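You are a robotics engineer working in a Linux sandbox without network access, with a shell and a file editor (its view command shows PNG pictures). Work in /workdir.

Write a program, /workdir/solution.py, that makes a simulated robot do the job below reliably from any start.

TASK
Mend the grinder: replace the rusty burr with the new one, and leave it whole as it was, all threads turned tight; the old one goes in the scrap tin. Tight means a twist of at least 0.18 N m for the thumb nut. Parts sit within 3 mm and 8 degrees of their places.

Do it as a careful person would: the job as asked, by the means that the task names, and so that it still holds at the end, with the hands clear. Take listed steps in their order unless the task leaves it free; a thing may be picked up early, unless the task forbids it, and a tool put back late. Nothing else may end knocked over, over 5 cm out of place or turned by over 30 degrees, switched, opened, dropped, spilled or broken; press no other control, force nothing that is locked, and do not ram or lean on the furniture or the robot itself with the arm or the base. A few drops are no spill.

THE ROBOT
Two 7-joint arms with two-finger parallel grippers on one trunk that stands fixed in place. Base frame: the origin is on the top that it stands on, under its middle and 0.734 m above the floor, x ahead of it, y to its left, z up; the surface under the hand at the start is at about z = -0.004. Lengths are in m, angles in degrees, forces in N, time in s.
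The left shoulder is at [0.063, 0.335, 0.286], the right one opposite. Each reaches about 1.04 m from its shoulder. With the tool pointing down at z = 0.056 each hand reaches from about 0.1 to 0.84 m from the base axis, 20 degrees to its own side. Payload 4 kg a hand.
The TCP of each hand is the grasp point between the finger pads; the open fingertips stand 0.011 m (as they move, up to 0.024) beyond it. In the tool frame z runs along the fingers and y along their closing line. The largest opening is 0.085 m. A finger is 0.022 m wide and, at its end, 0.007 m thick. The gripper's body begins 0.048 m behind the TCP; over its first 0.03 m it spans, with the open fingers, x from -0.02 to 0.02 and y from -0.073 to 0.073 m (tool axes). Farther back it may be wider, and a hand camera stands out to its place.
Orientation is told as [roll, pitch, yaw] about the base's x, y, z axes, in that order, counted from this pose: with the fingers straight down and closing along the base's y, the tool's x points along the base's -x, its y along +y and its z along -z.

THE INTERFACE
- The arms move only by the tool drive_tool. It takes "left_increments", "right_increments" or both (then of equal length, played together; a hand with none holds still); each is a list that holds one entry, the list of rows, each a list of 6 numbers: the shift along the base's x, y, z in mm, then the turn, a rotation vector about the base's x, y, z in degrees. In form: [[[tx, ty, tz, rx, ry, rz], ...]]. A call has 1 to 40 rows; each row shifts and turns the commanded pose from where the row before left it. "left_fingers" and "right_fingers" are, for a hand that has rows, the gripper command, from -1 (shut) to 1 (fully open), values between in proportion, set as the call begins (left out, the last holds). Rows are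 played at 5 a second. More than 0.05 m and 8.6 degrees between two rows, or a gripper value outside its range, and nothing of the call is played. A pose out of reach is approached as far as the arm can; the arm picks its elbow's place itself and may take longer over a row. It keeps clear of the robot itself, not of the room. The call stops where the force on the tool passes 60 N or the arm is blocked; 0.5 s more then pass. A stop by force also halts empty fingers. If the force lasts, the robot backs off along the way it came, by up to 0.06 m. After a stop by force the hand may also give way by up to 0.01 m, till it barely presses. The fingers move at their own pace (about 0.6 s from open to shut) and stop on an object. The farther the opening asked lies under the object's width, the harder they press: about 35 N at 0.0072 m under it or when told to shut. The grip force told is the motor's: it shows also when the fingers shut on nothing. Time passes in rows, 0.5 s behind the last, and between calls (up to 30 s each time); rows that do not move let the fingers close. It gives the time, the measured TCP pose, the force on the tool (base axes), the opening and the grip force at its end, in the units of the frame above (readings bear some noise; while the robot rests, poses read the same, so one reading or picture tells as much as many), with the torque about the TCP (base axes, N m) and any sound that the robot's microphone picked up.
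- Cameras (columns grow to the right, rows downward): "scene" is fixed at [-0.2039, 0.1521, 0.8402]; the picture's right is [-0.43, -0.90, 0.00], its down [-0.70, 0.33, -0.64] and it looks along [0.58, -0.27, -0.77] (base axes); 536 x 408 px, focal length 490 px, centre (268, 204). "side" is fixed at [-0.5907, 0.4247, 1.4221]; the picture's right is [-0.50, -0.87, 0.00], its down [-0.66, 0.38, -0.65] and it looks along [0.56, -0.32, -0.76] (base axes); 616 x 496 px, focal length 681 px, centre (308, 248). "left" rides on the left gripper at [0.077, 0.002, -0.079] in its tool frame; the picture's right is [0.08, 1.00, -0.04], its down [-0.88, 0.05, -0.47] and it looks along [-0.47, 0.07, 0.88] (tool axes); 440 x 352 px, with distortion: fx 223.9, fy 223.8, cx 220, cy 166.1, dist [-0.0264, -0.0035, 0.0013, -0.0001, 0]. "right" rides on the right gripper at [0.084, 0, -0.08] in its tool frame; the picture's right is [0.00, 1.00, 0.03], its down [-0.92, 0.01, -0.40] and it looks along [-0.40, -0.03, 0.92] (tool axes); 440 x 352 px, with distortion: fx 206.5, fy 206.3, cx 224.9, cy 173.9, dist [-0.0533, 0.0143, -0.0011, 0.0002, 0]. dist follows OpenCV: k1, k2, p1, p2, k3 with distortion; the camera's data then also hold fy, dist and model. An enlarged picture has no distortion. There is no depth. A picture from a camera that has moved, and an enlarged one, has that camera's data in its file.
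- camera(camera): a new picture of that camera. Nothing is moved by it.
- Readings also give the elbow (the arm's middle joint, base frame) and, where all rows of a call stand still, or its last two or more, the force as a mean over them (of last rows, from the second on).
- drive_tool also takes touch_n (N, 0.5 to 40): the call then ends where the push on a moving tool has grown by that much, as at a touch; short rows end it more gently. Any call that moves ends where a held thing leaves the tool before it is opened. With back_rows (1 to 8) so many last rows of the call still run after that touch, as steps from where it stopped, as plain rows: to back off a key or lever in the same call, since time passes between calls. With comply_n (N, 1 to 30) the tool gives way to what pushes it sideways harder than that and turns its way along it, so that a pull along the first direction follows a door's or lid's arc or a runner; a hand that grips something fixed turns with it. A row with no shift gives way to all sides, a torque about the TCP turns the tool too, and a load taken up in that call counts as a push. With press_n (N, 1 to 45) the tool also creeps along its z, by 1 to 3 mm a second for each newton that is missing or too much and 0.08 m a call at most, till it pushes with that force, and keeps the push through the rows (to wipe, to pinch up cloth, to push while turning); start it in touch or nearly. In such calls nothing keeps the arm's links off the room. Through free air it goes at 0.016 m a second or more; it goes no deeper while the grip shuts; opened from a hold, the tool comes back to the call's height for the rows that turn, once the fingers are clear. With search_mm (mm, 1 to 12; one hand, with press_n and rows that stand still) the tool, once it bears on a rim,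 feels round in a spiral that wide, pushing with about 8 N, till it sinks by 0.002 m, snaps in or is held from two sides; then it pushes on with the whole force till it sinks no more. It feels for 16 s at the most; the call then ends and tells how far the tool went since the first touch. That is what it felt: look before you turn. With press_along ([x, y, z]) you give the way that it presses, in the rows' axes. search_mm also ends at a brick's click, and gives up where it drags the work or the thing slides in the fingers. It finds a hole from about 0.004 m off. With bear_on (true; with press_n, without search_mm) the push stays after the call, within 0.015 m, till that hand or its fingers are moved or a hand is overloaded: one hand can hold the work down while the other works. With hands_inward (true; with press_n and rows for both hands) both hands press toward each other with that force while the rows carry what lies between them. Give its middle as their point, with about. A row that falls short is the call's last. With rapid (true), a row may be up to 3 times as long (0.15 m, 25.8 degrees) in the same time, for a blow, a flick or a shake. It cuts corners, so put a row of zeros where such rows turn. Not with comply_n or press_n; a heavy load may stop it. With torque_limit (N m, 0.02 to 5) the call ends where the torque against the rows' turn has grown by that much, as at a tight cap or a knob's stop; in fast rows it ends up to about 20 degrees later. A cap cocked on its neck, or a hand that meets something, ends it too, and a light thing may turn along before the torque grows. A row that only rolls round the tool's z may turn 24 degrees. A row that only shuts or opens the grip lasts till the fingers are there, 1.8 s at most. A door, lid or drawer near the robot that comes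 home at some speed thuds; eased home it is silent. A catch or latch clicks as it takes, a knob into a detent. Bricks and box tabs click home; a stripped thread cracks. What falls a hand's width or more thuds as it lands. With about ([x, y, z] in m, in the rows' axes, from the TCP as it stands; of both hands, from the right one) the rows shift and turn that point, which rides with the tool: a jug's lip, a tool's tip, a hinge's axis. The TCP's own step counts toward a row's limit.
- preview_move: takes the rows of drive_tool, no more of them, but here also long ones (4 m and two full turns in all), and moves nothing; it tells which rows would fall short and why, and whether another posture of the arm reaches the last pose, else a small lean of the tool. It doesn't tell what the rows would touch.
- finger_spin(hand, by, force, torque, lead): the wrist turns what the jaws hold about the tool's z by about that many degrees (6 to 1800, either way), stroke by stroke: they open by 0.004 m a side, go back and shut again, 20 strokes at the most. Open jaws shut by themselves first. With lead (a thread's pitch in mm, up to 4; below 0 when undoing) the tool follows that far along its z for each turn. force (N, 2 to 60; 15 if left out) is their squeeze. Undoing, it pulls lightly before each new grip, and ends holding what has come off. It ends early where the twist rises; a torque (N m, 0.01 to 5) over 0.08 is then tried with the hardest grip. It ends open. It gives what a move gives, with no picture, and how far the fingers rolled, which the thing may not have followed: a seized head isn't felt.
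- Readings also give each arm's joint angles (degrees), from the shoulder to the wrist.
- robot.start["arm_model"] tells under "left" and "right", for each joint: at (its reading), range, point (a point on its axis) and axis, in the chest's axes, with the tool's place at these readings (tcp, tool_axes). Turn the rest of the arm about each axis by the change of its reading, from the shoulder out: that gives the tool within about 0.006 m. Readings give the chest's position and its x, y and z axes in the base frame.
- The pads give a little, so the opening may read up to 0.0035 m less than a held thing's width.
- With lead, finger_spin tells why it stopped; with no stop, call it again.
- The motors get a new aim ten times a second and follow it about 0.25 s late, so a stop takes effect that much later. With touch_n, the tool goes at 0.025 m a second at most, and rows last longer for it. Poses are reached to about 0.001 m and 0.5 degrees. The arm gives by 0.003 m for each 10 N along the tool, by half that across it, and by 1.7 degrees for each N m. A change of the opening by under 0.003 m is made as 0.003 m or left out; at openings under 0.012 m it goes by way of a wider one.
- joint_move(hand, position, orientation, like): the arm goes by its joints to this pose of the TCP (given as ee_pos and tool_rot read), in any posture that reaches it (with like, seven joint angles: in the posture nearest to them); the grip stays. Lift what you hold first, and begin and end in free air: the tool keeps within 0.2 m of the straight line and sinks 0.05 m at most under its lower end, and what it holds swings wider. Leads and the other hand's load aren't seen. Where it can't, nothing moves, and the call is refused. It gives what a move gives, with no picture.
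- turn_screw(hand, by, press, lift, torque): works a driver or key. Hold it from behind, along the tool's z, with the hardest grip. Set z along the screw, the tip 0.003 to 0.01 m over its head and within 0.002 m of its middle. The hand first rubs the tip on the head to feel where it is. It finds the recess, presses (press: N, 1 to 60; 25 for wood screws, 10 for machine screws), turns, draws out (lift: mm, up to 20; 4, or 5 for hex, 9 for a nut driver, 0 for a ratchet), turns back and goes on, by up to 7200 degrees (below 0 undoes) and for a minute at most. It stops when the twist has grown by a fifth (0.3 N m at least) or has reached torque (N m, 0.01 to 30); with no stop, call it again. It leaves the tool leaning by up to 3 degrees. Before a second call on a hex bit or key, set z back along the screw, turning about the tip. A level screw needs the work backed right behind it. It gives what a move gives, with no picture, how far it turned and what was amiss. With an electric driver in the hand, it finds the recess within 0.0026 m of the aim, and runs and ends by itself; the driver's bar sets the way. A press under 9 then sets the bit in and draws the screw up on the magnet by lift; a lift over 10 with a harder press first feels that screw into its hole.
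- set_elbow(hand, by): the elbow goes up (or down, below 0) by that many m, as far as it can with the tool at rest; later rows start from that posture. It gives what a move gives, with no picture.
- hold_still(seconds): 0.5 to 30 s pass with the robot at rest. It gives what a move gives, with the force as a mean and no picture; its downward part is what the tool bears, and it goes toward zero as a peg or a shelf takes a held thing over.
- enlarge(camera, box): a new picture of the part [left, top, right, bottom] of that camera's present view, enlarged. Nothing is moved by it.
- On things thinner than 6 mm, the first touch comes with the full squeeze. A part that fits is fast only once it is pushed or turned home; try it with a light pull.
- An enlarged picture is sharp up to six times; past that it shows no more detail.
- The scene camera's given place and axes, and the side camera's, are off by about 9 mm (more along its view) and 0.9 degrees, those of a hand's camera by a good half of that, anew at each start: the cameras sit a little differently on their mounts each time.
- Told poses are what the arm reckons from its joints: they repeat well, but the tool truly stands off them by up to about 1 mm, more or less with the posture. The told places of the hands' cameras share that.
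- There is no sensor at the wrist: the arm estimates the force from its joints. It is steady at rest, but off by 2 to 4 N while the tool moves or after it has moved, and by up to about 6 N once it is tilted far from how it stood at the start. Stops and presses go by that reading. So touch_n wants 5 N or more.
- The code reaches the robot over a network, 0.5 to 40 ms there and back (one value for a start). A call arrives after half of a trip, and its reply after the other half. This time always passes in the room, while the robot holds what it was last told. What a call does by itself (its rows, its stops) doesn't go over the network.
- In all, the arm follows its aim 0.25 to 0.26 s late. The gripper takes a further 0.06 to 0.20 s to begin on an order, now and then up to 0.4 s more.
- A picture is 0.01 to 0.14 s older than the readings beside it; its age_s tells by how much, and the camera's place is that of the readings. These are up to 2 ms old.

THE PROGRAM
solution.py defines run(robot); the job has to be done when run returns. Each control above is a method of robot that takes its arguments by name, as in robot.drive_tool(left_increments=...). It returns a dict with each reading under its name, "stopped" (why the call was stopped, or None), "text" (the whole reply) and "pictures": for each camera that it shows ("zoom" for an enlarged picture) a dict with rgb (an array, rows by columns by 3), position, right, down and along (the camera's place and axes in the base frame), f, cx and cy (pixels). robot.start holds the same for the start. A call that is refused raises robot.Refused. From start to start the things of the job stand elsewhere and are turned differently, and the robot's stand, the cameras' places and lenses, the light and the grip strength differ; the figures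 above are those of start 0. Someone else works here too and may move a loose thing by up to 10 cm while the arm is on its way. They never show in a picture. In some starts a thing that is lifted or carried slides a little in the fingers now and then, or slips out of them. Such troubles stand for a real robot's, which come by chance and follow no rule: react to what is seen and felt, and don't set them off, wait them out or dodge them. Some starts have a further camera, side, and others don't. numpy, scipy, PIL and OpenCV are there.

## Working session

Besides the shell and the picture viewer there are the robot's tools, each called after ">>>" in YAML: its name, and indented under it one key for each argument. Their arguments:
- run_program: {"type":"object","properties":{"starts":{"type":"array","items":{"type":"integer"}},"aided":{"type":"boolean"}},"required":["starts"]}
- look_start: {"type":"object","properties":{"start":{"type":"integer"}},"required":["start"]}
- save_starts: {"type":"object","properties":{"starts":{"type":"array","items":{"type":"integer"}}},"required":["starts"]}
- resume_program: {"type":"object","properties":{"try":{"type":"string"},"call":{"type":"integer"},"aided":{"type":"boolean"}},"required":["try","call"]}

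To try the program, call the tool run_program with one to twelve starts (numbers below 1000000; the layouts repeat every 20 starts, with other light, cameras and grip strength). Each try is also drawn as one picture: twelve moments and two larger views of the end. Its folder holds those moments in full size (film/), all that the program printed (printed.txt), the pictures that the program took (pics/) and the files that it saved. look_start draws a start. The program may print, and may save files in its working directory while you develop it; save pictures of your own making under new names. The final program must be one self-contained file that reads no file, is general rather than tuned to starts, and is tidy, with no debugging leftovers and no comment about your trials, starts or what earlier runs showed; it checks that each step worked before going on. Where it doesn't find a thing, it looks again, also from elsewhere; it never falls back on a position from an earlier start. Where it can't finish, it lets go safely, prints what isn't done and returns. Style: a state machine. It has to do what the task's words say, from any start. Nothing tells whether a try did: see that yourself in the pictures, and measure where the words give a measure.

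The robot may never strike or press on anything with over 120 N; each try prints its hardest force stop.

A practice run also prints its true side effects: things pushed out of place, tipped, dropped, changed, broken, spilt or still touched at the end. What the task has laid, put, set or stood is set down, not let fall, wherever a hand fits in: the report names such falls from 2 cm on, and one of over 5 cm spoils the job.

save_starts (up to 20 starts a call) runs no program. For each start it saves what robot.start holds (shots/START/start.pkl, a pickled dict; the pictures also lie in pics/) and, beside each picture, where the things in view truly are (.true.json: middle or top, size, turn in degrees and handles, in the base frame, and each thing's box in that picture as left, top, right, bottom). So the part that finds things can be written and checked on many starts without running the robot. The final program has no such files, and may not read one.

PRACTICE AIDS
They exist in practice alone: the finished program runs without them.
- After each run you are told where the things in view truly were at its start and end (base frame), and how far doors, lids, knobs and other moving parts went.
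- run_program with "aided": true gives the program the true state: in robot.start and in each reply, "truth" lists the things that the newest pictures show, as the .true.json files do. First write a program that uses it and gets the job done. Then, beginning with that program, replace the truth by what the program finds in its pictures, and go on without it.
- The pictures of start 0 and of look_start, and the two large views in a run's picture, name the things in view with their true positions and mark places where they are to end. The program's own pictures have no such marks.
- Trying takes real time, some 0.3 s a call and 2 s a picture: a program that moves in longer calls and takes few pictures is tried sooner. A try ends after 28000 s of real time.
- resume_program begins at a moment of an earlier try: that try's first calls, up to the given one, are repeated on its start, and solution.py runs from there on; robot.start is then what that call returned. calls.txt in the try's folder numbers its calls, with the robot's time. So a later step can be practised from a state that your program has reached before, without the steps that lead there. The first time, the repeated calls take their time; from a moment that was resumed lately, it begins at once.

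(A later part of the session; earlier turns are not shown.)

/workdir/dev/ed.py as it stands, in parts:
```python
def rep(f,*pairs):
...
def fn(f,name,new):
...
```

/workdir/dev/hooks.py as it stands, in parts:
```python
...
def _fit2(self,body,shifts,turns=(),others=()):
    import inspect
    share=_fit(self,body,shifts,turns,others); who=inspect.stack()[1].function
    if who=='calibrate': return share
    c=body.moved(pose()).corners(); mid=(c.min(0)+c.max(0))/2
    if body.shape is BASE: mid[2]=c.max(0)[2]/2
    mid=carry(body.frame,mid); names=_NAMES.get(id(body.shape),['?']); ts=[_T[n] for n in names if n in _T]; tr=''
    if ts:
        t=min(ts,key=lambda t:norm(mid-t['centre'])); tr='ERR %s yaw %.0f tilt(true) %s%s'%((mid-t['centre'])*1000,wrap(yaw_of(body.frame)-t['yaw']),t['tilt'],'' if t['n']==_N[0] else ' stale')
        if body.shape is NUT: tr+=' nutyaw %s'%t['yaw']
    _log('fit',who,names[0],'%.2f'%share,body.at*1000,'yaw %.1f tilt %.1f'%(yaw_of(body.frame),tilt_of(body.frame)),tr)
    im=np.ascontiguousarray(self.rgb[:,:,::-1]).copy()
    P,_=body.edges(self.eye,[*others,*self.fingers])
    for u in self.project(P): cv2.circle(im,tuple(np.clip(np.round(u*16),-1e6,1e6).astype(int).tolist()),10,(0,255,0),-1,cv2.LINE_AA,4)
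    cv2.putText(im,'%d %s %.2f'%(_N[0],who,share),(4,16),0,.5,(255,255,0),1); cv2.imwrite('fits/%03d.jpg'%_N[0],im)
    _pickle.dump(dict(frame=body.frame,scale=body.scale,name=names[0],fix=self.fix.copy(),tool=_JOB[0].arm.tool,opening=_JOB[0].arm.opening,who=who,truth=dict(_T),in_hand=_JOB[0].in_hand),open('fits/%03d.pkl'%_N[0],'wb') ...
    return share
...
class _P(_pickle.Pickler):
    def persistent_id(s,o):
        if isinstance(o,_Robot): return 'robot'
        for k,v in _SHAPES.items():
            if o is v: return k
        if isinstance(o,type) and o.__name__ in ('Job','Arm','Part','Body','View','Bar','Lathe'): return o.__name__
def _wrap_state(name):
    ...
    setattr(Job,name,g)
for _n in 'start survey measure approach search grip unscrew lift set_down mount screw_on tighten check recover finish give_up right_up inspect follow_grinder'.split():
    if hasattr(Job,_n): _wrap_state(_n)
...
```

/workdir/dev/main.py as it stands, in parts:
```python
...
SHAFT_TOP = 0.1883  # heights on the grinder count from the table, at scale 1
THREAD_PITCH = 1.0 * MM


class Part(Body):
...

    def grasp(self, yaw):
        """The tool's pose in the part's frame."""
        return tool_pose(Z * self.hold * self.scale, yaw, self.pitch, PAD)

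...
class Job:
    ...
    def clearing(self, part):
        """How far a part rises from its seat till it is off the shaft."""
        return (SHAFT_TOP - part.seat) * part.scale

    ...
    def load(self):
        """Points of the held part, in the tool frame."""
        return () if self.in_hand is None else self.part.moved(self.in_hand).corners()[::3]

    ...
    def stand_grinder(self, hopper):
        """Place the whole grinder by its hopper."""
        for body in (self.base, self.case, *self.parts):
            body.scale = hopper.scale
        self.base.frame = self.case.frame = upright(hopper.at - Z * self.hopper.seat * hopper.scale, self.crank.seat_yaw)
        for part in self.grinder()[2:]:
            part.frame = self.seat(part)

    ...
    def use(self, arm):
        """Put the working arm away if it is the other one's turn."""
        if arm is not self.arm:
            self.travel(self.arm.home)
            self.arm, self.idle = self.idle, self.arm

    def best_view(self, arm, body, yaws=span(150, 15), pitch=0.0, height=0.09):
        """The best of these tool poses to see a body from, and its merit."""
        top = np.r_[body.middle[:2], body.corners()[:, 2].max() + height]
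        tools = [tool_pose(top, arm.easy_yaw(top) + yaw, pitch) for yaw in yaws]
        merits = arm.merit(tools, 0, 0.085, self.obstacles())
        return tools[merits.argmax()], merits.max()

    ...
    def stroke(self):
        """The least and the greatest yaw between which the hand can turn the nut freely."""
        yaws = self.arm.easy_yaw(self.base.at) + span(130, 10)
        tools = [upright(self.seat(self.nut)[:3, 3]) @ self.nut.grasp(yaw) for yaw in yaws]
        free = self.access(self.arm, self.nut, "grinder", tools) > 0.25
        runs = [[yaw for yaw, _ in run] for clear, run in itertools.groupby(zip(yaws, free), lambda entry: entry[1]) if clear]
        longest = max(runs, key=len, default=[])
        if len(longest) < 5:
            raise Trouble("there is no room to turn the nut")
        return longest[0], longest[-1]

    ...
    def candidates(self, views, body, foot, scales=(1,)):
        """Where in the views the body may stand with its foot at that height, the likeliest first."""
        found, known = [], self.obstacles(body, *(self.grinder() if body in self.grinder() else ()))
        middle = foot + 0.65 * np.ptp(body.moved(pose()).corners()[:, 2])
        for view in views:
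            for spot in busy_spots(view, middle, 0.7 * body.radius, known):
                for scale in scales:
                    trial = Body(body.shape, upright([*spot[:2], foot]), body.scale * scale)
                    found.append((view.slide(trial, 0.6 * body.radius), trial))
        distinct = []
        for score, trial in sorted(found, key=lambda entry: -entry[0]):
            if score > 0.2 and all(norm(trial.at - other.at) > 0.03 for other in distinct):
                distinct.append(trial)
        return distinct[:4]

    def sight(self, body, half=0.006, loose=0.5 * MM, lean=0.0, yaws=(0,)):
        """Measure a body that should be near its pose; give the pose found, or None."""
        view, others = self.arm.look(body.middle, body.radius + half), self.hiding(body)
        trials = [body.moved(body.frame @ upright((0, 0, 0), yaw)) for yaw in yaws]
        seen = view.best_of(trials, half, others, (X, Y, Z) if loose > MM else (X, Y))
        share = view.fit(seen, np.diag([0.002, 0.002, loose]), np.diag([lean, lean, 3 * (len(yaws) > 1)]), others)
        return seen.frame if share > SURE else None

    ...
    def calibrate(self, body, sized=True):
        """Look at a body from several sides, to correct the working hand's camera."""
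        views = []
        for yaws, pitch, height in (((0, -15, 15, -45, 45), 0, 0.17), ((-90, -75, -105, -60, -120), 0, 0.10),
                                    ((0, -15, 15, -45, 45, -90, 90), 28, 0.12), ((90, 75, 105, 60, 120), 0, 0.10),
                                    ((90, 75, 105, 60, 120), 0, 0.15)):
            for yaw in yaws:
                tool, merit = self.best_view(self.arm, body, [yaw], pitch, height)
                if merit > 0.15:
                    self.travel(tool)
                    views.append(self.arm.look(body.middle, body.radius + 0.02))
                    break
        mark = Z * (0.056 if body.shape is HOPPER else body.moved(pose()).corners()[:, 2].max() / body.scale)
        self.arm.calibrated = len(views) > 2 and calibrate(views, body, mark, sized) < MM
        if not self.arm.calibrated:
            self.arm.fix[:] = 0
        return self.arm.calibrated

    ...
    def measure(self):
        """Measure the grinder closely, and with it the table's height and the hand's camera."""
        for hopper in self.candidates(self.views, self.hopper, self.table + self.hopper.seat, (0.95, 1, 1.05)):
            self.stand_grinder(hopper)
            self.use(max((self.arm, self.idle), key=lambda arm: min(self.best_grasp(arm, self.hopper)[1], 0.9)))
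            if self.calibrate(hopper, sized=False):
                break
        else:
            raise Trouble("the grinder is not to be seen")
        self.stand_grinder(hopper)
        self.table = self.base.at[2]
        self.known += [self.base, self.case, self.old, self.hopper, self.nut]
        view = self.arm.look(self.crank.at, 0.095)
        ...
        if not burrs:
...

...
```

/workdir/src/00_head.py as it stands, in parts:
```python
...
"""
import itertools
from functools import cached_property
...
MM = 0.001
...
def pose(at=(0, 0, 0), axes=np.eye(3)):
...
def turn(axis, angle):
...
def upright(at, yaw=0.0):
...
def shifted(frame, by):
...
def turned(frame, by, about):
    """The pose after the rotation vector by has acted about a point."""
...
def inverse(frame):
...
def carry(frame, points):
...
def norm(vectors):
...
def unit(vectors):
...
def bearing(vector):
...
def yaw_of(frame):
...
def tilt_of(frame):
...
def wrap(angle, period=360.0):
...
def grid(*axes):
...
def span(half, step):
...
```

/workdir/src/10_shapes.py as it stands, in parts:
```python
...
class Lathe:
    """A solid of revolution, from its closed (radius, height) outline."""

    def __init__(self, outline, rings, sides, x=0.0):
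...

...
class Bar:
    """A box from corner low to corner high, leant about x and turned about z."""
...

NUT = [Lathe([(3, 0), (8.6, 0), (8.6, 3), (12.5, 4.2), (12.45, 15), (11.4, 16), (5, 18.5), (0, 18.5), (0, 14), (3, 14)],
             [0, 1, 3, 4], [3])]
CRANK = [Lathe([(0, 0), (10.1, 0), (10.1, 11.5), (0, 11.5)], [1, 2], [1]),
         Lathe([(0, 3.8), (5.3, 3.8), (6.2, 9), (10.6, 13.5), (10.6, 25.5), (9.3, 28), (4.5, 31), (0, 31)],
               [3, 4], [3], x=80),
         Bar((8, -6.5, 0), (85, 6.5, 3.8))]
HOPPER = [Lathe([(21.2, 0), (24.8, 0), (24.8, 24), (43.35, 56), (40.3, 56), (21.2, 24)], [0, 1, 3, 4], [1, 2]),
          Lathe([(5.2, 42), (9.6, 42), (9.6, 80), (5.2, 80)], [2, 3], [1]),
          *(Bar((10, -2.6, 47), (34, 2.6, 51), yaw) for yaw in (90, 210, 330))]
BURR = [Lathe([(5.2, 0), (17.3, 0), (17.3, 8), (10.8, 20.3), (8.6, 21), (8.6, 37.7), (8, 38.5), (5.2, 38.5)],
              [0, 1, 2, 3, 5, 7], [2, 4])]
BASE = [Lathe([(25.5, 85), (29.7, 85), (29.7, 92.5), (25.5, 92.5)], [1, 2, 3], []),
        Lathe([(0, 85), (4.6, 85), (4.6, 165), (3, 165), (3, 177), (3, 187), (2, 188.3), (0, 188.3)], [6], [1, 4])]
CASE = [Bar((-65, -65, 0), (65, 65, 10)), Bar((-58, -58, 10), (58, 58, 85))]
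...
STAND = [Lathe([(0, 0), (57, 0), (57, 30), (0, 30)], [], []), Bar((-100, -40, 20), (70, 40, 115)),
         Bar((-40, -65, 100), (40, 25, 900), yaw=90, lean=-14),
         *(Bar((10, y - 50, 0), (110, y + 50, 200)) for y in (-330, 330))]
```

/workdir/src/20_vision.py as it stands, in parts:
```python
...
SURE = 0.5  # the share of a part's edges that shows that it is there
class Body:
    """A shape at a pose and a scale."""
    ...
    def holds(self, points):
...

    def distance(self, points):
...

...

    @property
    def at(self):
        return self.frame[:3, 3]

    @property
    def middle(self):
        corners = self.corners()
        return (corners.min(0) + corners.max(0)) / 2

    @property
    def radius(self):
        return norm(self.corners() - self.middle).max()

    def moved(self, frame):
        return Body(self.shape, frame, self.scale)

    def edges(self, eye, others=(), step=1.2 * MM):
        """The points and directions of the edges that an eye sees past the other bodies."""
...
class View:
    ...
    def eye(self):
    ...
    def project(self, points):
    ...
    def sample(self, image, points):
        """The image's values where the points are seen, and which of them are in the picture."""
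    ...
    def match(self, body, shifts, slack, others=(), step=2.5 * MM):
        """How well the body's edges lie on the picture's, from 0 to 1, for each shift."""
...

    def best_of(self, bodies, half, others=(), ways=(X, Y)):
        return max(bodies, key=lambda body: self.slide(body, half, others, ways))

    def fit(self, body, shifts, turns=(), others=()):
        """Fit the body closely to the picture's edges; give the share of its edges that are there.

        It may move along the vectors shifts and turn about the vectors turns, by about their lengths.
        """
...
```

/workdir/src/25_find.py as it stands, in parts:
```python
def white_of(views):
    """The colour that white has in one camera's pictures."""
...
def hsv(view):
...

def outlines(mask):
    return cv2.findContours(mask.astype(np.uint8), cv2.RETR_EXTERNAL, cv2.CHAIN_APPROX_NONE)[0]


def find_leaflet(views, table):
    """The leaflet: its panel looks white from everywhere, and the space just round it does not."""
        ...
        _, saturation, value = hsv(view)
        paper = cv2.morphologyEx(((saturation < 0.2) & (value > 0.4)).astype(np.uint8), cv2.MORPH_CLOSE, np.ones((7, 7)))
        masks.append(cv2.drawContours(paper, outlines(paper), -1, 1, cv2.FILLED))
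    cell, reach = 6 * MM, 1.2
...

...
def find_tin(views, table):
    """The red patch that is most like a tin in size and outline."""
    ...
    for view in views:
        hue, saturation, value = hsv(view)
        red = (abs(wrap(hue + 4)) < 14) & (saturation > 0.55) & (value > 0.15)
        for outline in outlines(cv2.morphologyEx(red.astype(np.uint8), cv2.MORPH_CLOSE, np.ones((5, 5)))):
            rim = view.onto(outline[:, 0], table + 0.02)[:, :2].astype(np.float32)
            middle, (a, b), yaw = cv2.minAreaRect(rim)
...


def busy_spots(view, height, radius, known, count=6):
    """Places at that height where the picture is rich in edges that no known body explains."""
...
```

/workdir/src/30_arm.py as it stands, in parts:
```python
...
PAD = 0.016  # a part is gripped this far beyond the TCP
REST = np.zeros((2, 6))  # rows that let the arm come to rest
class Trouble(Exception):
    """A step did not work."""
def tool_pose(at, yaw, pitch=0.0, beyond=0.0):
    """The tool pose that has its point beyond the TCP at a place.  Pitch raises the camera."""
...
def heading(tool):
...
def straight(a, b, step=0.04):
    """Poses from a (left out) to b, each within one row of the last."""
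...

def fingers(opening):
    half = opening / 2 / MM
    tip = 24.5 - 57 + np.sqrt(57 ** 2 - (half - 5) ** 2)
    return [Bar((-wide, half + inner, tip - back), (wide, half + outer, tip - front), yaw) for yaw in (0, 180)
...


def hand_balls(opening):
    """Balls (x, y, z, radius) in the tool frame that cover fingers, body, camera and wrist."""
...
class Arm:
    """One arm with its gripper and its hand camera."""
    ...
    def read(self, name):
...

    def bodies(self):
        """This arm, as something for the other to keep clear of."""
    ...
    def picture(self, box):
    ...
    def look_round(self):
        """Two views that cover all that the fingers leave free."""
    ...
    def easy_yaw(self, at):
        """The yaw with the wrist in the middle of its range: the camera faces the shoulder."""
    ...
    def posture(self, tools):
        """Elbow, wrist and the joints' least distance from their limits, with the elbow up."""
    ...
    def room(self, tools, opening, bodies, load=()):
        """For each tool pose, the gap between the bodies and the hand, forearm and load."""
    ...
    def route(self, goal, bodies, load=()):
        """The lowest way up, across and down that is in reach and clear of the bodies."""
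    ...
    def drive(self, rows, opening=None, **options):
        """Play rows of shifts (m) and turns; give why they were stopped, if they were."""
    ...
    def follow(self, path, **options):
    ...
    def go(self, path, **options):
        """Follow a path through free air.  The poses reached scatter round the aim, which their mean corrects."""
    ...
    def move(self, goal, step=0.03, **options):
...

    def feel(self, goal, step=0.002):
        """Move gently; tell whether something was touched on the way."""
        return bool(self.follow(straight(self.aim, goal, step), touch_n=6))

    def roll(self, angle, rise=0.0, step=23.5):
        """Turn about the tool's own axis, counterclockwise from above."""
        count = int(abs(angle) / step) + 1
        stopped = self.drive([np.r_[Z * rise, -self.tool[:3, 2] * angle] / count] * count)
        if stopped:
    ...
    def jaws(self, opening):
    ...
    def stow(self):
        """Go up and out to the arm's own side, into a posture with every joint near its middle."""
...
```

View /tmp/m.png

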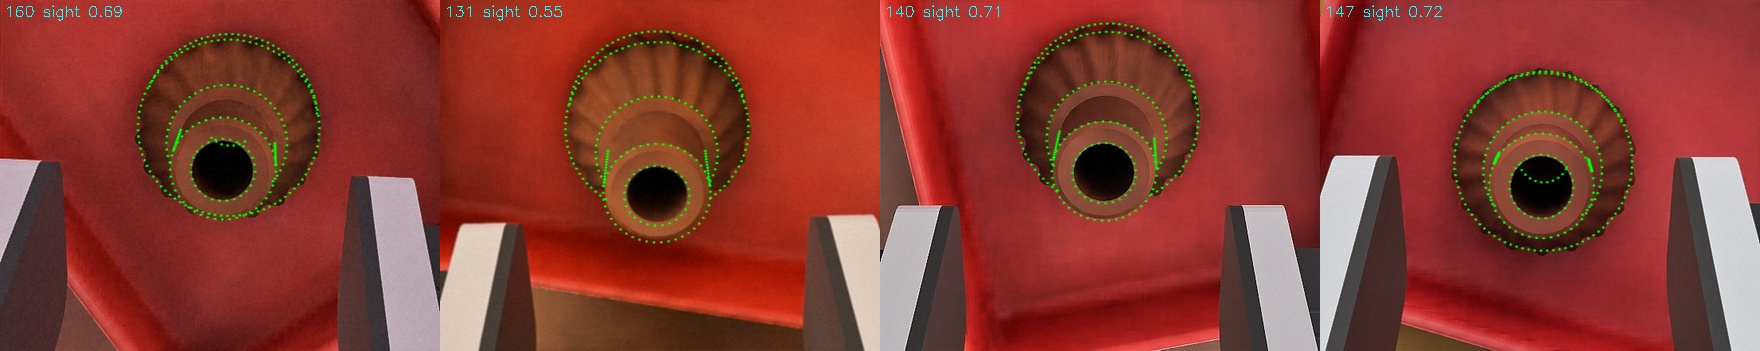

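```bash
cd /workdir; cp -r src src_v1; cd dev; cat > t1.py <<'E'
from ed import *
rep('10_shapes.py','''CRANK = [Lathe([(0, 0), (10.1, 0), (10.1, 11.5), (0, 11.5)], [1, 2], [1]),
         Lathe([(0, 3.8), (5.3, 3.8), (6.2, 9), (10.6, 13.5), (10.6, 25.5), (9.3, 28), (4.5, 31), (0, 31)],
               [3, 4], [3], x=80),
         Bar((8, -6.5, 0), (85, 6.5, 3.8))]''','''CRANK = [Lathe([(0, 0), (10.1, 0), (10.1, 11), (0, 11)], [1, 2], [1]),
         Lathe([(0, 3.5), (5.3, 3.5), (6.2, 9), (11, 13.5), (11, 25.5), (9.3, 28), (4.5, 31), (0, 31)],
               [3, 4], [2, 3, 5], x=80),
         Bar((8, -6.85, 0), (85, 6.85, 3.5)), *(Bar((-3.5, -3.5, 11), (3.5, 3.5, 11), yaw) for yaw in (0, 90))]''',
'''NUT = [Lathe([(3, 0), (8.6, 0), (8.6, 3), (12.5, 4.2), (12.45, 15), (11.4, 16), (5, 18.5), (0, 18.5), (0, 14), (3, 14)],
             [0, 1, 3, 4], [3])]''','''NUT = [Lathe([(3, 0), (8.6, 0), (8.6, 3), (12.5, 4.2), (12.5, 15), (11.4, 16), (5, 18.5), (0, 18.5), (0, 14), (3, 14)],
             [0, 1, 3, 4], [1, 3, 5])]''',
'''    """A solid of revolution, from its closed (radius, height) outline."""
''','''    """A solid of revolution, from its closed (radius, height) outline.  rings number the corners
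    that show as edges, sides the stretches whose silhouettes do."""
''')
rep('20_vision.py','''    def moved(self, frame):
        return Body(self.shape, frame, self.scale)
''','''    @property
    def bottom(self):
        return self.corners()[:, 2].min()

    @property
    def top(self):
        return self.corners()[:, 2].max()

    def moved(self, frame):
        return Body(self.shape, frame, self.scale)

    def resting(self, axes):
        """The pose with these axes in which the body rests on the origin."""
        body = self.moved(pose(axes=axes))
        return pose(-np.r_[body.middle[:2], body.bottom], axes)
''')
fn('20_vision.py','slide','''
    def slide(self, body, half, others=(), ways=(X, Y), rounds=6):
        """Shift the body along these ways to where its edges match best; give how well they do."""
        step = max(half / 7, 0.5 * MM)
        for _ in range(rounds):
            shifts = grid(*[span(half, step)] * len(ways)) @ np.array(ways)
            scores = self.match(body, shifts, max(1.5 * step, MM), others)
            body.frame = shifted(body.frame, shifts[scores.argmax()])
            if step < 0.7 * MM:
                break
            half, step = 2 * step, max(step / 2.5, 0.5 * MM)
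        return scores.max()
''')
fn('20_vision.py','best_of','''
    def best_of(self, bodies, half, others=(), ways=(X, Y)):
        """The one of the bodies that slides to the best match."""
        if len(bodies) > 15 and half > 0.01:
            bodies, half = sorted(bodies, key=lambda body: -self.slide(body, half, (), ways, 1))[:6], half / 3
        return max(bodies, key=lambda body: self.slide(body, half, others, ways))
''')
rep('25_find.py','''def outlines(mask):''','''def redness(view):
    hue, saturation, value = hsv(view)
    red = (abs(wrap(hue + 4)) < 14) & (saturation > 0.55) & (value > 0.15)
    return cv2.morphologyEx(red.astype(np.uint8), cv2.MORPH_CLOSE, np.ones((5, 5)))


def outlines(mask):''','''        hue, saturation, value = hsv(view)
        red = (abs(wrap(hue + 4)) < 14) & (saturation > 0.55) & (value > 0.15)
        for outline in outlines(cv2.morphologyEx(red.astype(np.uint8), cv2.MORPH_CLOSE, np.ones((5, 5)))):
''','''        for outline in outlines(redness(view)):
''','''        paper = cv2.morphologyEx(((saturation < 0.2) & (value > 0.4)).astype(np.uint8), cv2.MORPH_CLOSE, np.ones((7, 7)))
''','''        paper = ((saturation < 0.2) & (value > 0.4)).astype(np.uint8)
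        paper = cv2.morphologyEx(paper, cv2.MORPH_CLOSE, np.ones((7, 7)))
''')
fn('30_arm.py','look','''
    def look(self, body, margin):
        """An enlarged view of a body and a margin round it."""
        near = carry(inverse(self.tool), body.corners())[:, None] + margin * unit(grid(*[(-1, 0, 1)] * 3))
        pixels = np.clip(self.lens.project(near).reshape(-1, 2), 0, self.lens.size)
        half = np.clip(np.max(np.ptp(pixels, axis=0) / self.lens.size), 0.18, 1) * self.lens.size / 2
        middle = np.clip((pixels.min(0) + pixels.max(0)) / 2, half, self.lens.size - half)
        return self.picture([*(middle - half), *(middle + half)])
''')
rep('30_arm.py','-self.tool[:3, 2] * angle','-self.aim[:3, 2] * angle',
'''    def bodies(self):''','''    @property
    def twist(self):
        return float(self.read("ft_torque")[2])

    def bodies(self):''',
'''def fingers(opening):
''','''def fingers(opening):
    """The fingers' shape in the tool frame."""
''')
E
python t1.py; cat > ../src/40_parts.py <<'E'
# ---------------------------------------------------------------- parts

SHAFT_TOP = 0.1883  # heights on the grinder count from the table, at scale 1
THREAD_PITCH = 1.0 * MM


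class Grasp:
    """A way to hold a part: the tool's pose in the part's frame, the width between the pads,
    and the part's pose when it is set down on the origin."""

    def __init__(self, tool, width, rest=pose()):
        self.tool, self.width, self.opening, self.rest = tool, width, width + 0.015, rest


class Part(Body):
    """A part of the grinder.  Its frame lies on its axis, at its foot.

    seat is the height of its foot on the grinder.  waists are the round places (x, z, width) where
    it can be gripped.  Standing, it is gripped by the first, with the tool at that pitch and at one
    of those yaws.  lies are the turns about x and y with which it can rest.  It looks the same again
    after a turn by period (0: after any turn).  place is "grinder", "table", "case", "tin", "hand"
    or "lost".
    """

    def __init__(self, name, shape, seat, waists, lies, pitch=0.0, period=0.0, yaws=range(0, 360, 15)):
        super().__init__(shape, pose())
        self.name, self.seat, self.waists, self.lies = name, seat * MM, np.array(waists) * MM, lies
        self.pitch, self.period, self.yaws = pitch, period, yaws
        self.place, self.seat_yaw = "grinder", 0.0

    @property
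    def fallen(self):
        return tilt_of(self.frame) > 12

    def grasp(self, yaw):
        _, height, width = self.waists[0] * self.scale
        return Grasp(tool_pose(Z * height, yaw, self.pitch, PAD), width)

    def lying(self, at, lie):
        """Copies of the part that rest on a point in that lie, turned every way."""
        rest = self.resting(turn(Y, lie[1]) @ turn(X, lie[0]))
        yaws = np.arange(0, 360 if lie[0] % 180 else max(self.period, 1), 6 if self.period else 12)
        return [self.moved(upright(at, yaw) @ rest) for yaw in yaws]

    def turn_overs(self, floor):
        """Grasps of the fallen part, each with its worth: the nearer to upright it sets the part down,
        and the deeper the part lies between the pads, the more."""
        axis, corners = self.frame[:3, 2], self.corners()
        first = yaw_of(self.frame) + 90 if self.period == 360 else bearing(axis)
        yaws = first + np.arange(0, 360, 45 if self.period < 360 and tilt_of(self.frame) > 168 else 180)
        tilts = sorted({*span(24, 12), *(sign * lie[0] for lie in self.lies for sign in (-1, 1))}, key=abs)
        for x, z, width in self.waists * self.scale:
            pads = grid(span(0.01, 0.005), np.outer([-1, 1], width / 2 + np.array([0.002, 0.008, 0.014])).ravel(),
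                        np.arange(0.023, -0.02, -0.004))
            balls = np.vstack([hand_balls(width)[4:], grid([-0.011, 0.011], [0], [0.024], [1.5 * MM])])
            for yaw, pitch, beyond, aside in grid(yaws, np.arange(-42, 71, 7), (PAD, 0.0185, 0.021), span(0.004, 0.004)):
                tool = tool_pose(carry(self.frame, [x, 0, z]), yaw, pitch, beyond) @ pose(X * aside)
                centres = carry(tool, balls[:, :3])
                if (centres[:, 2] - balls[:, 3]).min() < floor or self.holds(carry(tool, pads)).any():
                    continue
                lean = bearing([axis[2], axis @ turn(Z, yaw)[:, 0]])
                for tilt in tilts:
                    change = wrap(tilt - lean)
                    if -42 <= pitch + change <= 70:
                        axes = turn(tool[:3, 1], change)
                        if (centres @ axes[2] - balls[:, 3]).min() > (corners @ axes[2]).min():
                            gain = 1 - abs(tilt) / 200 if abs(tilt) < abs(lean) - 12 else 0.2
                            strain = (beyond - PAD + abs(aside) / 3) / 0.025 + ((pitch + change - 12) / 120) ** 2
                            rest = self.resting(axes @ self.frame[:3, :3])
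                            yield gain * (1 - strain), Grasp(inverse(self.frame) @ tool, width, rest)
                            break


def grinder_parts():
    burr = dict(shape=BURR, seat=85, waists=[(0, 35.5, 17.2), (0, 31, 17.2), (0, 4, 34.6)],
                lies=[(0, 0), (107, 0), (180, 0)], pitch=30)
    return (Part("thumb nut", NUT, 176.5, [(0, 11.3, 24.6), (0, 13, 24.6), (0, 6, 24.6)], [(0, 0), (90, 0), (180, 0)]),
            Part("crank", CRANK, 165, [(0, 10.5, 20), (80, 19.5, 21.5)], [(0, 0), (74, 0), (-74, 0), (180, -14)],
                 period=360, yaws=(0, 180, -10, 10, 170, 190)),
            Part("hopper", HOPPER, 85, [(0, 68, 19.2), (0, 10, 49.6)], [(0, 0), (72, 0), (145, 0)], period=120),
            Part("rusty burr", **burr), Part("new burr", **burr))
E
cat > ../src/50_job.py <<'E'
# ---------------------------------------------------------------- the bench

# Places to look over the table from, for the left hand: x, y, z, yaw and pitch.
LOOKOUTS = (((0.47, 0.22, 0.43, 180, 28), (0.42, 0.20, 0.42, 180, 0), (0.18, 0.06, 0.43, 145, 0)),
            ((0.36, 0.42, 0.42, 195, 15), (0.62, 0.06, 0.40, 165, 35), (0.30, 0.00, 0.42, 110, 10)))
HOVER = 0.055
TIN_FLOOR = 0.004


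class Bench:
    """What is where, and how the hands get there and see it.  One arm works while the other is idle."""

    def __init__(self, robot):
        self.robot = robot
        self.arm, self.idle = Arm(robot, "left"), Arm(robot, "right")
        self.parts = self.nut, self.crank, self.hopper, self.old, self.new = grinder_parts()
        self.new.place = "table"
        self.base, self.case = Body(BASE, pose()), Body(CASE, pose())
        self.known, self.tin, self.table = [Body(STAND, pose())], None, -0.005
        self.grasp = None

    # what is where

    @property
    def held(self):
        return next((part for part in self.parts if part.place == "hand"), None)

    @property
    def held_frame(self):
        return self.arm.tool @ inverse(self.grasp.tool)

    def holding(self):
        return self.held is not None and self.arm.opening > 0.003

    def load(self):
        """Points of the held part, in the tool frame."""
        return self.held.moved(inverse(self.grasp.tool)).corners()[::3] if self.held else ()

    def grinder(self):
        return [self.base, self.case, *(part for part in self.parts if part.place == "grinder")]

    def seat(self, part):
        return upright(self.base.at + Z * part.seat * part.scale, part.seat_yaw)

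    def over_seat(self, part):
        return (self.held_frame if part is self.held else part.frame)[2, 3] - self.seat(part)[2, 3]

    def clearing(self, part):
        """How far a part rises from its seat till it is off the shaft."""
        return (SHAFT_TOP - part.seat) * part.scale

    def hover(self, part):
        return max(HOVER, self.clearing(part) - 0.02) if part.place == "grinder" else HOVER

    def floor(self, at):
        """The place that lies under a point, and its height."""
        if self.case.holds(np.r_[at[:2], self.case.top - 0.01]):
            return "case", self.case.top
        if self.tin.holds(np.r_[at[:2], self.tin.middle[2]]):
            return "tin", self.table + TIN_FLOOR
        return "table", self.table

    def obstacles(self, *without):
        without = [*without, *(part for part in self.parts if part.place in ("hand", "lost"))]
        return [body for body in self.known if body not in without] + self.idle.bodies()

    def hiding(self, body):
        """What may stand between a hand's camera and a body."""
        others = [other for other in self.grinder() if other is not body and other in self.known]
        return others + [self.held.moved(self.held_frame)] if self.held not in (None, body) else others

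    def stand_grinder(self, hopper):
        """Place the whole grinder by its hopper."""
        for body in (self.base, self.case, *self.parts):
            body.scale = hopper.scale
        self.base.frame = upright(hopper.at - Z * self.hopper.seat * hopper.scale, self.crank.seat_yaw)
        self.case.frame = self.base.frame
        for part in self.grinder()[2:]:
            part.frame = self.seat(part)

    # getting about

    def travel(self, goal):
        arm = self.arm
        if arm.posture(arm.tool[None])[0][0, 2] - arm.read("elbow")[2] > 0.12:
            arm.take(self.robot.set_elbow(hand=arm.side, by=0.2))
        arm.go(arm.route(goal, self.obstacles(), self.load()))

    def use(self, arm):
        """Put the working arm away if it is the other one's turn."""
        if arm is not self.arm:
            self.travel(self.arm.home)
            self.arm, self.idle = self.idle, self.arm

    def use_better(self, merit, enough):
        """Change arms if the working one's merit is not enough and the other's is greater."""
        if merit(self.arm) < enough:
            self.use(max((self.arm, self.idle), key=merit))

    def stand_off(self, goal, back):
        """Go near a pose: so far short of it that the camera sees past the load what lies under it."""
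        level = upright((0, 0, 0), heading(goal))
        tools = [shifted(goal, carry(level, [back * part, aside, 0]))
                 for part in (1, 0.5, 0) for aside in (-0.03, 0.03)]
        merits = self.arm.merit(tools, 0, self.arm.opening, self.obstacles(*self.grinder()))
        self.travel(tools[np.minimum(merits, 0.3).argmax()])

    def best_view(self, arm, body, yaws=span(150, 15), pitch=0.0, height=0.09):
        """The best of these tool poses to see a body from, and its merit."""
        top = np.r_[body.middle[:2], body.top + height]
        tools = [tool_pose(top, arm.easy_yaw(top) + yaw, pitch) for yaw in yaws]
        merits = arm.merit(tools, 0, 0.085, self.obstacles())
        return tools[merits.argmax()], merits.max()

    def visit(self, body):
        """Bring a camera close over a body; tell whether one gets there."""
        for pitch, height in ((20, 0.04), (0, 0.05), (20, 0.10), (0, 0.15)):
            for arm in (self.arm, self.idle):
                tool, merit = self.best_view(arm, body, pitch=pitch, height=height)
                if merit > 0.1:
                    self.use(arm)
                    arm.jaws(0.085)
                    self.travel(tool)
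                    return True
        return False

    def access(self, arm, part, place, tools, opening):
        """The merit of each tool pose for taking a part from a place or for putting it there."""
        rise = max(self.clearing(part) + 0.015, HOVER) if place == "grinder" else HOVER
        near = {"grinder": self.grinder(), "case": [self.case], "tin": [self.tin]}.get(place, [])
        return arm.merit(tools, rise, opening, self.obstacles(part, *near))

    def best_grasp(self, arm, part, goal):
        """The grasp that best serves for taking the part and for putting it down, and its merit."""
        if part.fallen:
            worths, grasps = zip((0, part.grasp(0)), *part.turn_overs(self.floor(part.middle)[1]))
        else:
            grasps = [part.grasp(yaw) for yaw in part.yaws]
        tools, opening = np.array([grasp.tool for grasp in grasps]), grasps[-1].opening
        take = self.access(arm, part, part.place, part.frame @ tools, opening)
        if part.fallen:
            merits = np.sqrt(np.clip(take / 0.6, 0, 1)) * worths
        elif goal == "table":
            merits = take
        else:
            put = self.access(arm, part, goal, (self.tin.frame if goal == "tin" else self.seat(part)) @ tools, opening)
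            merits = np.minimum(take, np.maximum(put if part.period else put.max(), 0.01)) + 0.01 * take
        return grasps[merits.argmax()], merits.max()

    def best_put(self, at, place):
        """The best pose for the held part to be set down in at a point, and its merit."""
        arm, grasp = self.arm, self.grasp
        frames = np.array([upright(at, yaw) @ grasp.rest for yaw in range(0, 360, 15)])
        merits = self.access(arm, self.held, place, frames @ grasp.tool, grasp.opening)
        if place == "table":
            gaps = arm.room(frames @ grasp.tool, grasp.opening, self.obstacles(), self.load())
            merits = np.minimum(merits, (gaps - 0.01) / 0.04)
        if tilt_of(grasp.rest) > 30:
            next_grasps = [tool_pose(at + Z * 0.03, bearing(-frame[:3, 2]), -30) for frame in frames]
            merits = np.minimum(merits, self.access(arm, self.held, place, next_grasps, grasp.opening))
        return frames[merits.argmax()], merits.max()

    def free_spot(self, shared):
        """A pose for the held part on clear table among the other things, if need be in reach of both arms."""
        bodies, arms = self.obstacles(), (self.arm, self.idle)[:1 + shared]
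        feet = np.vstack([body.corners()[body.corners()[:, 2] < 0.02] for body in bodies if body in self.known])
        table = cv2.convexHull(feet[:, :2].astype(np.float32))
        spots = self.base.at + grid(span(0.45, 0.02), span(0.45, 0.02), [0])
        inside = np.array([cv2.pointPolygonTest(table, spot[:2].tolist(), True) for spot in spots])
        gap = np.min([body.distance(spots + Z * up) for body in bodies for up in (0.01, 0.16)], 0)
        stretch = np.max([abs(norm((spots - arm.shoulder)[:, :2]) - 0.48) for arm in arms], 0)
        cost = (norm(spots - self.base.at) + 4 * np.maximum(stretch, 0.1) - 6 * np.minimum(gap, 0.11)
                - 2 * np.minimum(inside, 0.08) + 9 * (inside < 0.03))
        found = []
        for spot in spots[np.argsort(cost)[:180:3]]:
            found.append(self.best_put(spot, "table"))
            if found[-1][1] > 0.7:
                break
        frame, merit = max(found, key=lambda entry: entry[1])
        if merit <= 0:
            raise Trouble(f"there is no room to put the {self.held.name} down")
        return frame

    def stroke(self):
        """The least and the greatest yaw between which the hand can turn the nut freely."""
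        yaws = self.arm.easy_yaw(self.base.at) + span(100, 10)
        grasps = [self.nut.grasp(yaw) for yaw in yaws]
        tools = [upright(self.seat(self.nut)[:3, 3]) @ grasp.tool for grasp in grasps]
        merits = self.access(self.arm, self.nut, "grinder", tools, grasps[0].opening)
        for least in (0.25, 0.0):
            runs = [[yaw for yaw, _ in run]
                    for clear, run in itertools.groupby(zip(yaws, merits), lambda entry: entry[1] > least) if clear]
            longest = max(runs, key=len, default=[])
            if len(longest) > 5:
                return longest[0], longest[-1]
        raise Trouble("there is no room to turn the nut")

    # seeing

    def tour(self, lookouts):
        """Take each hand in turn to the lookouts; pause at each."""
        for arm in (self.arm, self.idle):
            self.use(arm)
            for *at, yaw, pitch in lookouts:
                self.travel(tool_pose(arm.mirror * at, arm.mirror[1] * yaw, pitch))
                yield arm

    def prowl(self, body):
        """Look round where a body last was, and then over the whole table; pause after each look."""
        for yaws, height in (((0, -30, 30, -60, 60), 0.24), ((-90, -60, -120), 0.30), ((90, 60, 120), 0.30)):
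            tool, merit = self.best_view(self.arm, body, yaws, 20, self.table + height - body.top)
            if merit > 0:
                self.travel(tool)
                yield self.arm.look_round()
        if not self.held:
            for arm in self.tour(LOOKOUTS[0] + LOOKOUTS[1]):
                yield arm.look_round()

    def candidates(self, views, body, foot, scales=(1,)):
        """Where in the views the body may stand with its foot at that height, the likeliest first."""
        found, distinct = [], []
        for view in views:
            for spot in busy_spots(view, foot + 0.65 * (body.top - body.bottom), 0.7 * body.radius, self.obstacles()):
                for scale in scales:
                    trial = Body(body.shape, upright([*spot[:2], foot]), body.scale * scale)
                    found.append((view.slide(trial, 0.6 * body.radius), trial))
        for score, trial in sorted(found, key=lambda entry: -entry[0]):
            if score > 0.2 and all(norm(trial.at - other.at) > 0.03 for other in distinct):
                distinct.append(trial)
        return distinct[:4]

    def recognise(self, part, at, half):
        """How a part best lies near a point; gives it, and the share of its edges that are seen."""
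        at, others, found = np.r_[at[:2], self.floor(at)[1]], self.hiding(part), []
        view = self.arm.look(Body([Bar((0, 0, 0), (0, 0, part.radius / MM))], pose(at)), part.radius + half)
        for lie in part.lies:
            body = view.best_of(part.lying(at, lie), half, others)
            share = view.fit(body, np.diag([0.002, 0.002, MM]), np.diag([1.5, 1.5, 4]), others)
            found.append(((share - 0.35) * np.sqrt(len(body.edges(view.eye, others)[0])), body, share))
        return max(found, key=lambda entry: entry[0])[1:]

    def find_on_shaft(self, part):
        seen = part.moved(shifted(self.seat(part), Z * self.clearing(part)))
        if norm((part.at - seen.at)[:2]) > 0.09 or not self.visit(seen):
            return False
        seen.frame, others = shifted(self.seat(part), Z * 0.011), self.hiding(part)
        view = self.arm.look(seen, 0.025)
        trials = [seen.moved(seen.frame @ upright((0, 0, 0), yaw)) for yaw in span(part.period / 2, 4)]
        seen = view.best_of(trials, 0.013, others, [Z])
        share = view.fit(seen, np.diag([0.3 * MM, 0.3 * MM, 0.002]), np.diag([2, 2, 3]), others)
        if share > SURE and norm((seen.at - self.base.at)[:2]) < 0.004:
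            part.place, part.frame = "grinder", upright(seen.at, yaw_of(seen.frame))
        return part.place == "grinder"

    def find_loose(self, part):
        """Look for a part on the table, in the tin and on the grinder's case, however it lies."""
        tried = []
        for views in self.prowl(part):
            known, spots = self.obstacles(self.tin), []
            for view in views:
                spots += list(busy_spots(view, self.table + 0.4 * part.radius, min(0.7 * part.radius, 0.025), known, 3))
                spots += [spot for spot in busy_spots(view, self.case.top + 0.4 * part.radius, 0.7 * part.radius,
                                                      self.obstacles(self.case)) if self.floor(spot)[0] == "case"][:2]
            spots = [spot for n, spot in enumerate(spots) if all(norm(spot - other) > 0.02 for other in spots[:n])]
            found = [self.recognise(part, spot, 0.8 * part.radius) for spot in spots]
            for body, share in sorted(found, key=lambda entry: -entry[1])[:2]:
                if share > 0.8 * SURE and all(norm(body.middle - other) > 0.01 for other in tried) and self.visit(body):
                    tried.append(body.middle)
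                    body, share = self.recognise(part, body.middle, 0.015)
                    if share > SURE:
                        part.place = self.floor(body.middle)[0]
                        part.settle(body.frame)
                        return True
        return False

    def sight(self, body, half=0.006, loose=0.5 * MM, lean=0.0, yaws=(0,)):
        """Measure a body that should be near its pose; give the pose found, or None."""
        view, others = self.arm.look(body, half + 0.008), self.hiding(body)
        trials = [body.moved(turned(body.frame, Z * yaw, body.at)) for yaw in yaws]
        seen = view.best_of(trials, half, others, (X, Y, Z) if loose > MM else (X, Y))
        share = view.fit(seen, np.diag([0.002, 0.002, loose]), np.diag([lean, lean, 3 * (len(yaws) > 1)]), others)
        return seen.frame if share > SURE else None

    def sight_part(self, part, half=0.006):
        """Measure a part that should be near its pose; tell whether it is."""
        on_shaft = part.place == "grinder"
        frame = self.sight(part, half, loose=0.002 if on_shaft and part is self.nut else 0.5 * MM,
                           lean=3 * (part.fallen or on_shaft and part is self.crank),
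                           yaws=span(12 * (part.fallen or part.period > 0), 3))
        if frame is not None:
            part.settle(frame)
        return frame is not None

    def sight_grinder(self):
        """Measure where the shaft stands, by the hopper or else by the bare base."""
        marker = self.hopper if self.hopper.place == "grinder" else self.base
        for half in (0.006, 0.03, 0.1):
            frame = self.sight(marker, half)
            if frame is not None:
                break
        else:
            raise Trouble("the grinder is not to be seen")
        by = (frame[:3, 3] - marker.at) * [1, 1, 0]
        for body in self.grinder():
            body.frame = shifted(body.frame, by)
        if norm(by) > 0.008:
            raise Trouble("the grinder has moved")

    def sight_tin(self, views):
        """Measure where the tin stands; tell whether it is seen."""
        tin = find_tin(views, self.table)
        if tin:
            self.tin.frame = tin.frame
        return tin is not None

    def in_tin(self, part):
        """Whether the tin's red floor is seen all round a part."""
        view = self.arm.look(part, 0.02)
        ring = np.r_[part.middle[:2], part.bottom] + [0.027 * turn(Z, yaw)[:, 0] for yaw in range(0, 360, 10)]
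        covered, shown = view.sample(view.covered([part, *view.fingers]), ring)
        clear = shown & (covered == 0)
        return view.sample(redness(view), ring)[0][clear].sum() > 0.6 * clear.sum()

    def sight_in_hand(self):
        """Measure how the held part sits in the fingers; tell whether it is seen."""
        part, tool = self.held, self.arm.tool
        (ahead, across, along), pads = tool[:3, :3].T, carry(tool, Z * PAD)
        seen, others = part.moved(self.held_frame), self.hiding(part)
        view = self.arm.look(seen, 0.014)
        for leans, yaws, half in ((span(18, 3), [0], 0.008), ([0], span(12 * (part is self.hopper), 3), MM)):
            trials = [part.moved(turned(seen.frame, across * lean, pads) @ upright((0, 0, 0), yaw))
                      for lean in leans for yaw in yaws]
            seen = view.best_of(trials, half, others, (ahead, along))
        turns = [ahead * 0.5, across * 3, seen.frame[:3, 2] * 3 * (part.period > 0)]
        if view.fit(seen, [ahead * 0.002, across * MM, along * 0.002], turns, others) < SURE:
            return False
        self.grasp.tool = inverse(seen.frame) @ tool
        return True

    def calibrate(self, body, sized=True):
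        """Look at a body from several sides, to correct the working hand's camera."""
        arm, views, left = self.arm, [], np.array([90, 75, 105, 60, 120, 45])
        arm.jaws(0.085)
        for yaws, pitch, height in (((0, -15, 15, -45, 45), 0, 0.17), (-left, 0, 0.10),
                                    ((0, -15, 15, -45, 45, -90, 90), 28, 0.12), (left, 0, 0.10), (left, 0, 0.15)):
            for yaw in yaws:
                tool, merit = self.best_view(arm, body, [yaw], pitch, height)
                if merit > 0.15:
                    self.travel(tool)
                    views.append(arm.look(body, 0.03))
                    break
        mark = Z * 0.7 * body.moved(pose()).top / body.scale
        arm.calibrated = len(views) > 2 and calibrate(views, body, mark, sized) < MM
        if not arm.calibrated:
            arm.fix[:] = 0
        return arm.calibrated
E
cat > ../src/60_states.py <<'E'
# ---------------------------------------------------------------- the state machine

TIGHT = 0.18  # N m


class Job(Bench):
    """Each state is a method that returns the next one.  steps lists the parts and where they have to go."""

    def __init__(self, robot):
        super().__init__(robot)
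        self.steps = [(self.nut, "table"), (self.crank, "table"), (self.hopper, "table"), (self.old, "tin"),
                      (self.new, "grinder"), (self.hopper, "grinder"), (self.crank, "grinder"), (self.nut, "grinder")]
        self.views, self.setbacks, self.effort = [], 0, 0

    def run(self):
        state = self.start
        while state:
            try:
                state = state()
            except (Trouble, ValueError, self.robot.Refused) as trouble:
                print("Setback:", trouble)
                self.setbacks += 1
                state = self.recover
            self.effort += 1
            if state and (self.setbacks > 10 or self.effort > 90):
                state = self.give_up

    @property
    def part(self):
        return self.steps[0][0]

    @property
    def goal(self):
        return self.steps[0][1]

    def start(self):
        for arm in (self.arm, self.idle):
            arm.rise((arm.home - arm.tool)[2, 3], opening=0.085)
            arm.stow()
        return self.survey

    def survey(self):
        """Look over the table, and find the leaflet and the tin."""
        for arm in self.tour(LOOKOUTS[self.setbacks % 2]):
            self.views += arm.look_round()
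            arm.white[:] = white_of([view for view in self.views if view.white is arm.white])
        leaflet, self.tin = find_leaflet(self.views, self.table), find_tin(self.views, self.table)
        self.known[1:] = [body for body in (leaflet, self.tin) if body]
        if not self.tin:
            raise Trouble("the scrap tin is not to be seen")
        return self.measure

    def measure(self):
        """Measure the grinder closely, and with it the table's height and the hand's camera; find the new burr."""
        for hopper in self.candidates(self.views, self.hopper, self.table + self.hopper.seat, (0.95, 1, 1.05)):
            self.stand_grinder(hopper)
            self.use_better(lambda arm: self.best_grasp(arm, self.hopper, "table")[1], 0.9)
            if self.calibrate(hopper, sized=False):
                break
        else:
            raise Trouble("the grinder is not to be seen")
        self.stand_grinder(hopper)
        self.table = self.base.at[2]
        view, others = self.arm.look(self.nut, 0.085), [self.nut, self.hopper]
        for part in (self.crank, self.hopper):
            trials = [part.moved(upright(part.at, yaw)) for yaw in span(part.period / 2, 2)]
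            part.frame = view.best_of(trials, MM, others).frame
            if self.arm.look(part, 0.012).fit(part, np.eye(3) * MM, np.eye(3) * 2, others) < SURE:
                raise Trouble(f"the {part.name} is not to be seen")
            part.seat_yaw, others = yaw_of(part.frame), [self.nut, self.crank]
        self.stand_grinder(hopper)
        self.known += self.grinder()
        burrs = self.candidates(self.views, self.new, self.table)
        self.new.frame, self.new.place = (burrs[0].frame, "table") if burrs else (self.tin.frame, "lost")
        self.known.append(self.new)
        return self.approach

    def approach(self):
        """Bring the better placed hand over the next part, and see just where that is."""
        part = self.part
        if part.place == "lost":
            return self.search
        self.use_better(lambda arm: self.best_grasp(arm, part, self.goal)[1], 0.3)
        for body in (self.hopper, part):
            if not self.arm.calibrated and body.place != "lost" and self.best_view(self.arm, body)[1] > 0.2:
                self.calibrate(body.moved(body.frame))
        if not self.arm.calibrated:
            part.place = part.place if part.place == "grinder" else "lost"
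            raise Trouble(f"the {self.arm.side} hand's camera could not be checked")
        self.grasp, merit = self.best_grasp(self.arm, part, self.goal)
        if merit <= 0:
            return self.postpone
        if part is self.nut and part.place == "grinder":
            self.grasp = part.grasp(self.stroke()[0] - yaw_of(part.frame))
        self.arm.jaws(self.grasp.opening)
        self.travel(shifted(part.frame @ self.grasp.tool, Z * self.hover(part)))
        if part.place != "grinder":
            return self.grip if self.sight_part(part, 0.018) else self.search
        self.sight_grinder()
        if not self.sight_part(part) and self.setbacks % 3 == 2:
            return self.search
        return self.grip

    def search(self):
        """Look for a part that is not where it was."""
        part = self.part
        part.place = "lost"
        if self.find_on_shaft(part):
            return self.approach
        return self.next_step if self.find_loose(part) else self.postpone

    def postpone(self):
        """A part cannot be seen or reached: take the next one off first, as it may lie in or under that."""
        name = self.part.name
        if self.part.place == "grinder":
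            raise Trouble(f"the {name} is out of reach")
        self.part.place = "lost"
        if self.goal == "grinder" or self.steps[1][0].place != "grinder":
            raise Trouble(f"the {name} cannot be seen or reached")
        self.steps[:2] = self.steps[1], self.steps[0]
        return self.approach

    def grip(self):
        arm, part = self.arm, self.part
        if part.place == "grinder" and part is not self.nut:
            raised = self.over_seat(part) * (self.over_seat(part) > 0.005)
            part.frame = upright(self.seat(part)[:3, 3] + Z * raised, yaw_of(part.frame))
        goal = part.frame @ self.grasp.tool
        arm.move(shifted(goal, Z * (arm.tool - goal)[2, 3]))
        if arm.feel(goal, 0.03, 9):
            if (arm.tool - goal)[2, 3] > 0.004:
                raise Trouble(f"the fingers met something on their way to the {part.name}")
            arm.rise(MM)
        self.close()
        self.grasp.tool = inverse(part.frame) @ arm.tool
        if part is self.nut and part.place == "grinder":
            return self.unscrew
        part.place = "hand"
        return self.lift

    def close(self):
        self.arm.jaws(0)
        if abs(self.arm.opening - self.grasp.width) > 0.003:
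            raise Trouble(f"the fingers missed the {self.part.name}")

    def unscrew(self):
        """Turn the nut off stroke by stroke, till it follows a light pull."""
        arm, (low, high) = self.arm, self.stroke()
        turns = max(0, self.over_seat(self.nut) / THREAD_PITCH)
        start = arm.aim[2, 3] - THREAD_PITCH * turns
        while turns < 16:
            arm.roll(high - low, THREAD_PITCH * (high - low) / 360)
            turns += (high - low) / 360
            if turns > 6.3 and not arm.feel(shifted(arm.aim, Z * 0.005), MM):
                self.nut.place = "hand"
                return self.lift
            arm.jaws(self.grasp.opening)
            arm.roll(low - high, start + THREAD_PITCH * min(turns, 6) - arm.aim[2, 3])
            self.close()
        raise Trouble("the thumb nut does not come off")

    def lift(self):
        """Raise the part straight up, clear of the shaft if it is on it."""
        part = self.part.moved(self.held_frame)
        on_shaft = norm((part.at - self.base.at)[:2]) < 0.03
        height = self.base.top + 0.015 if on_shaft else self.floor(part.middle)[1] + 0.04
        self.arm.rise(max(height - part.bottom, 0), touch_n=14)
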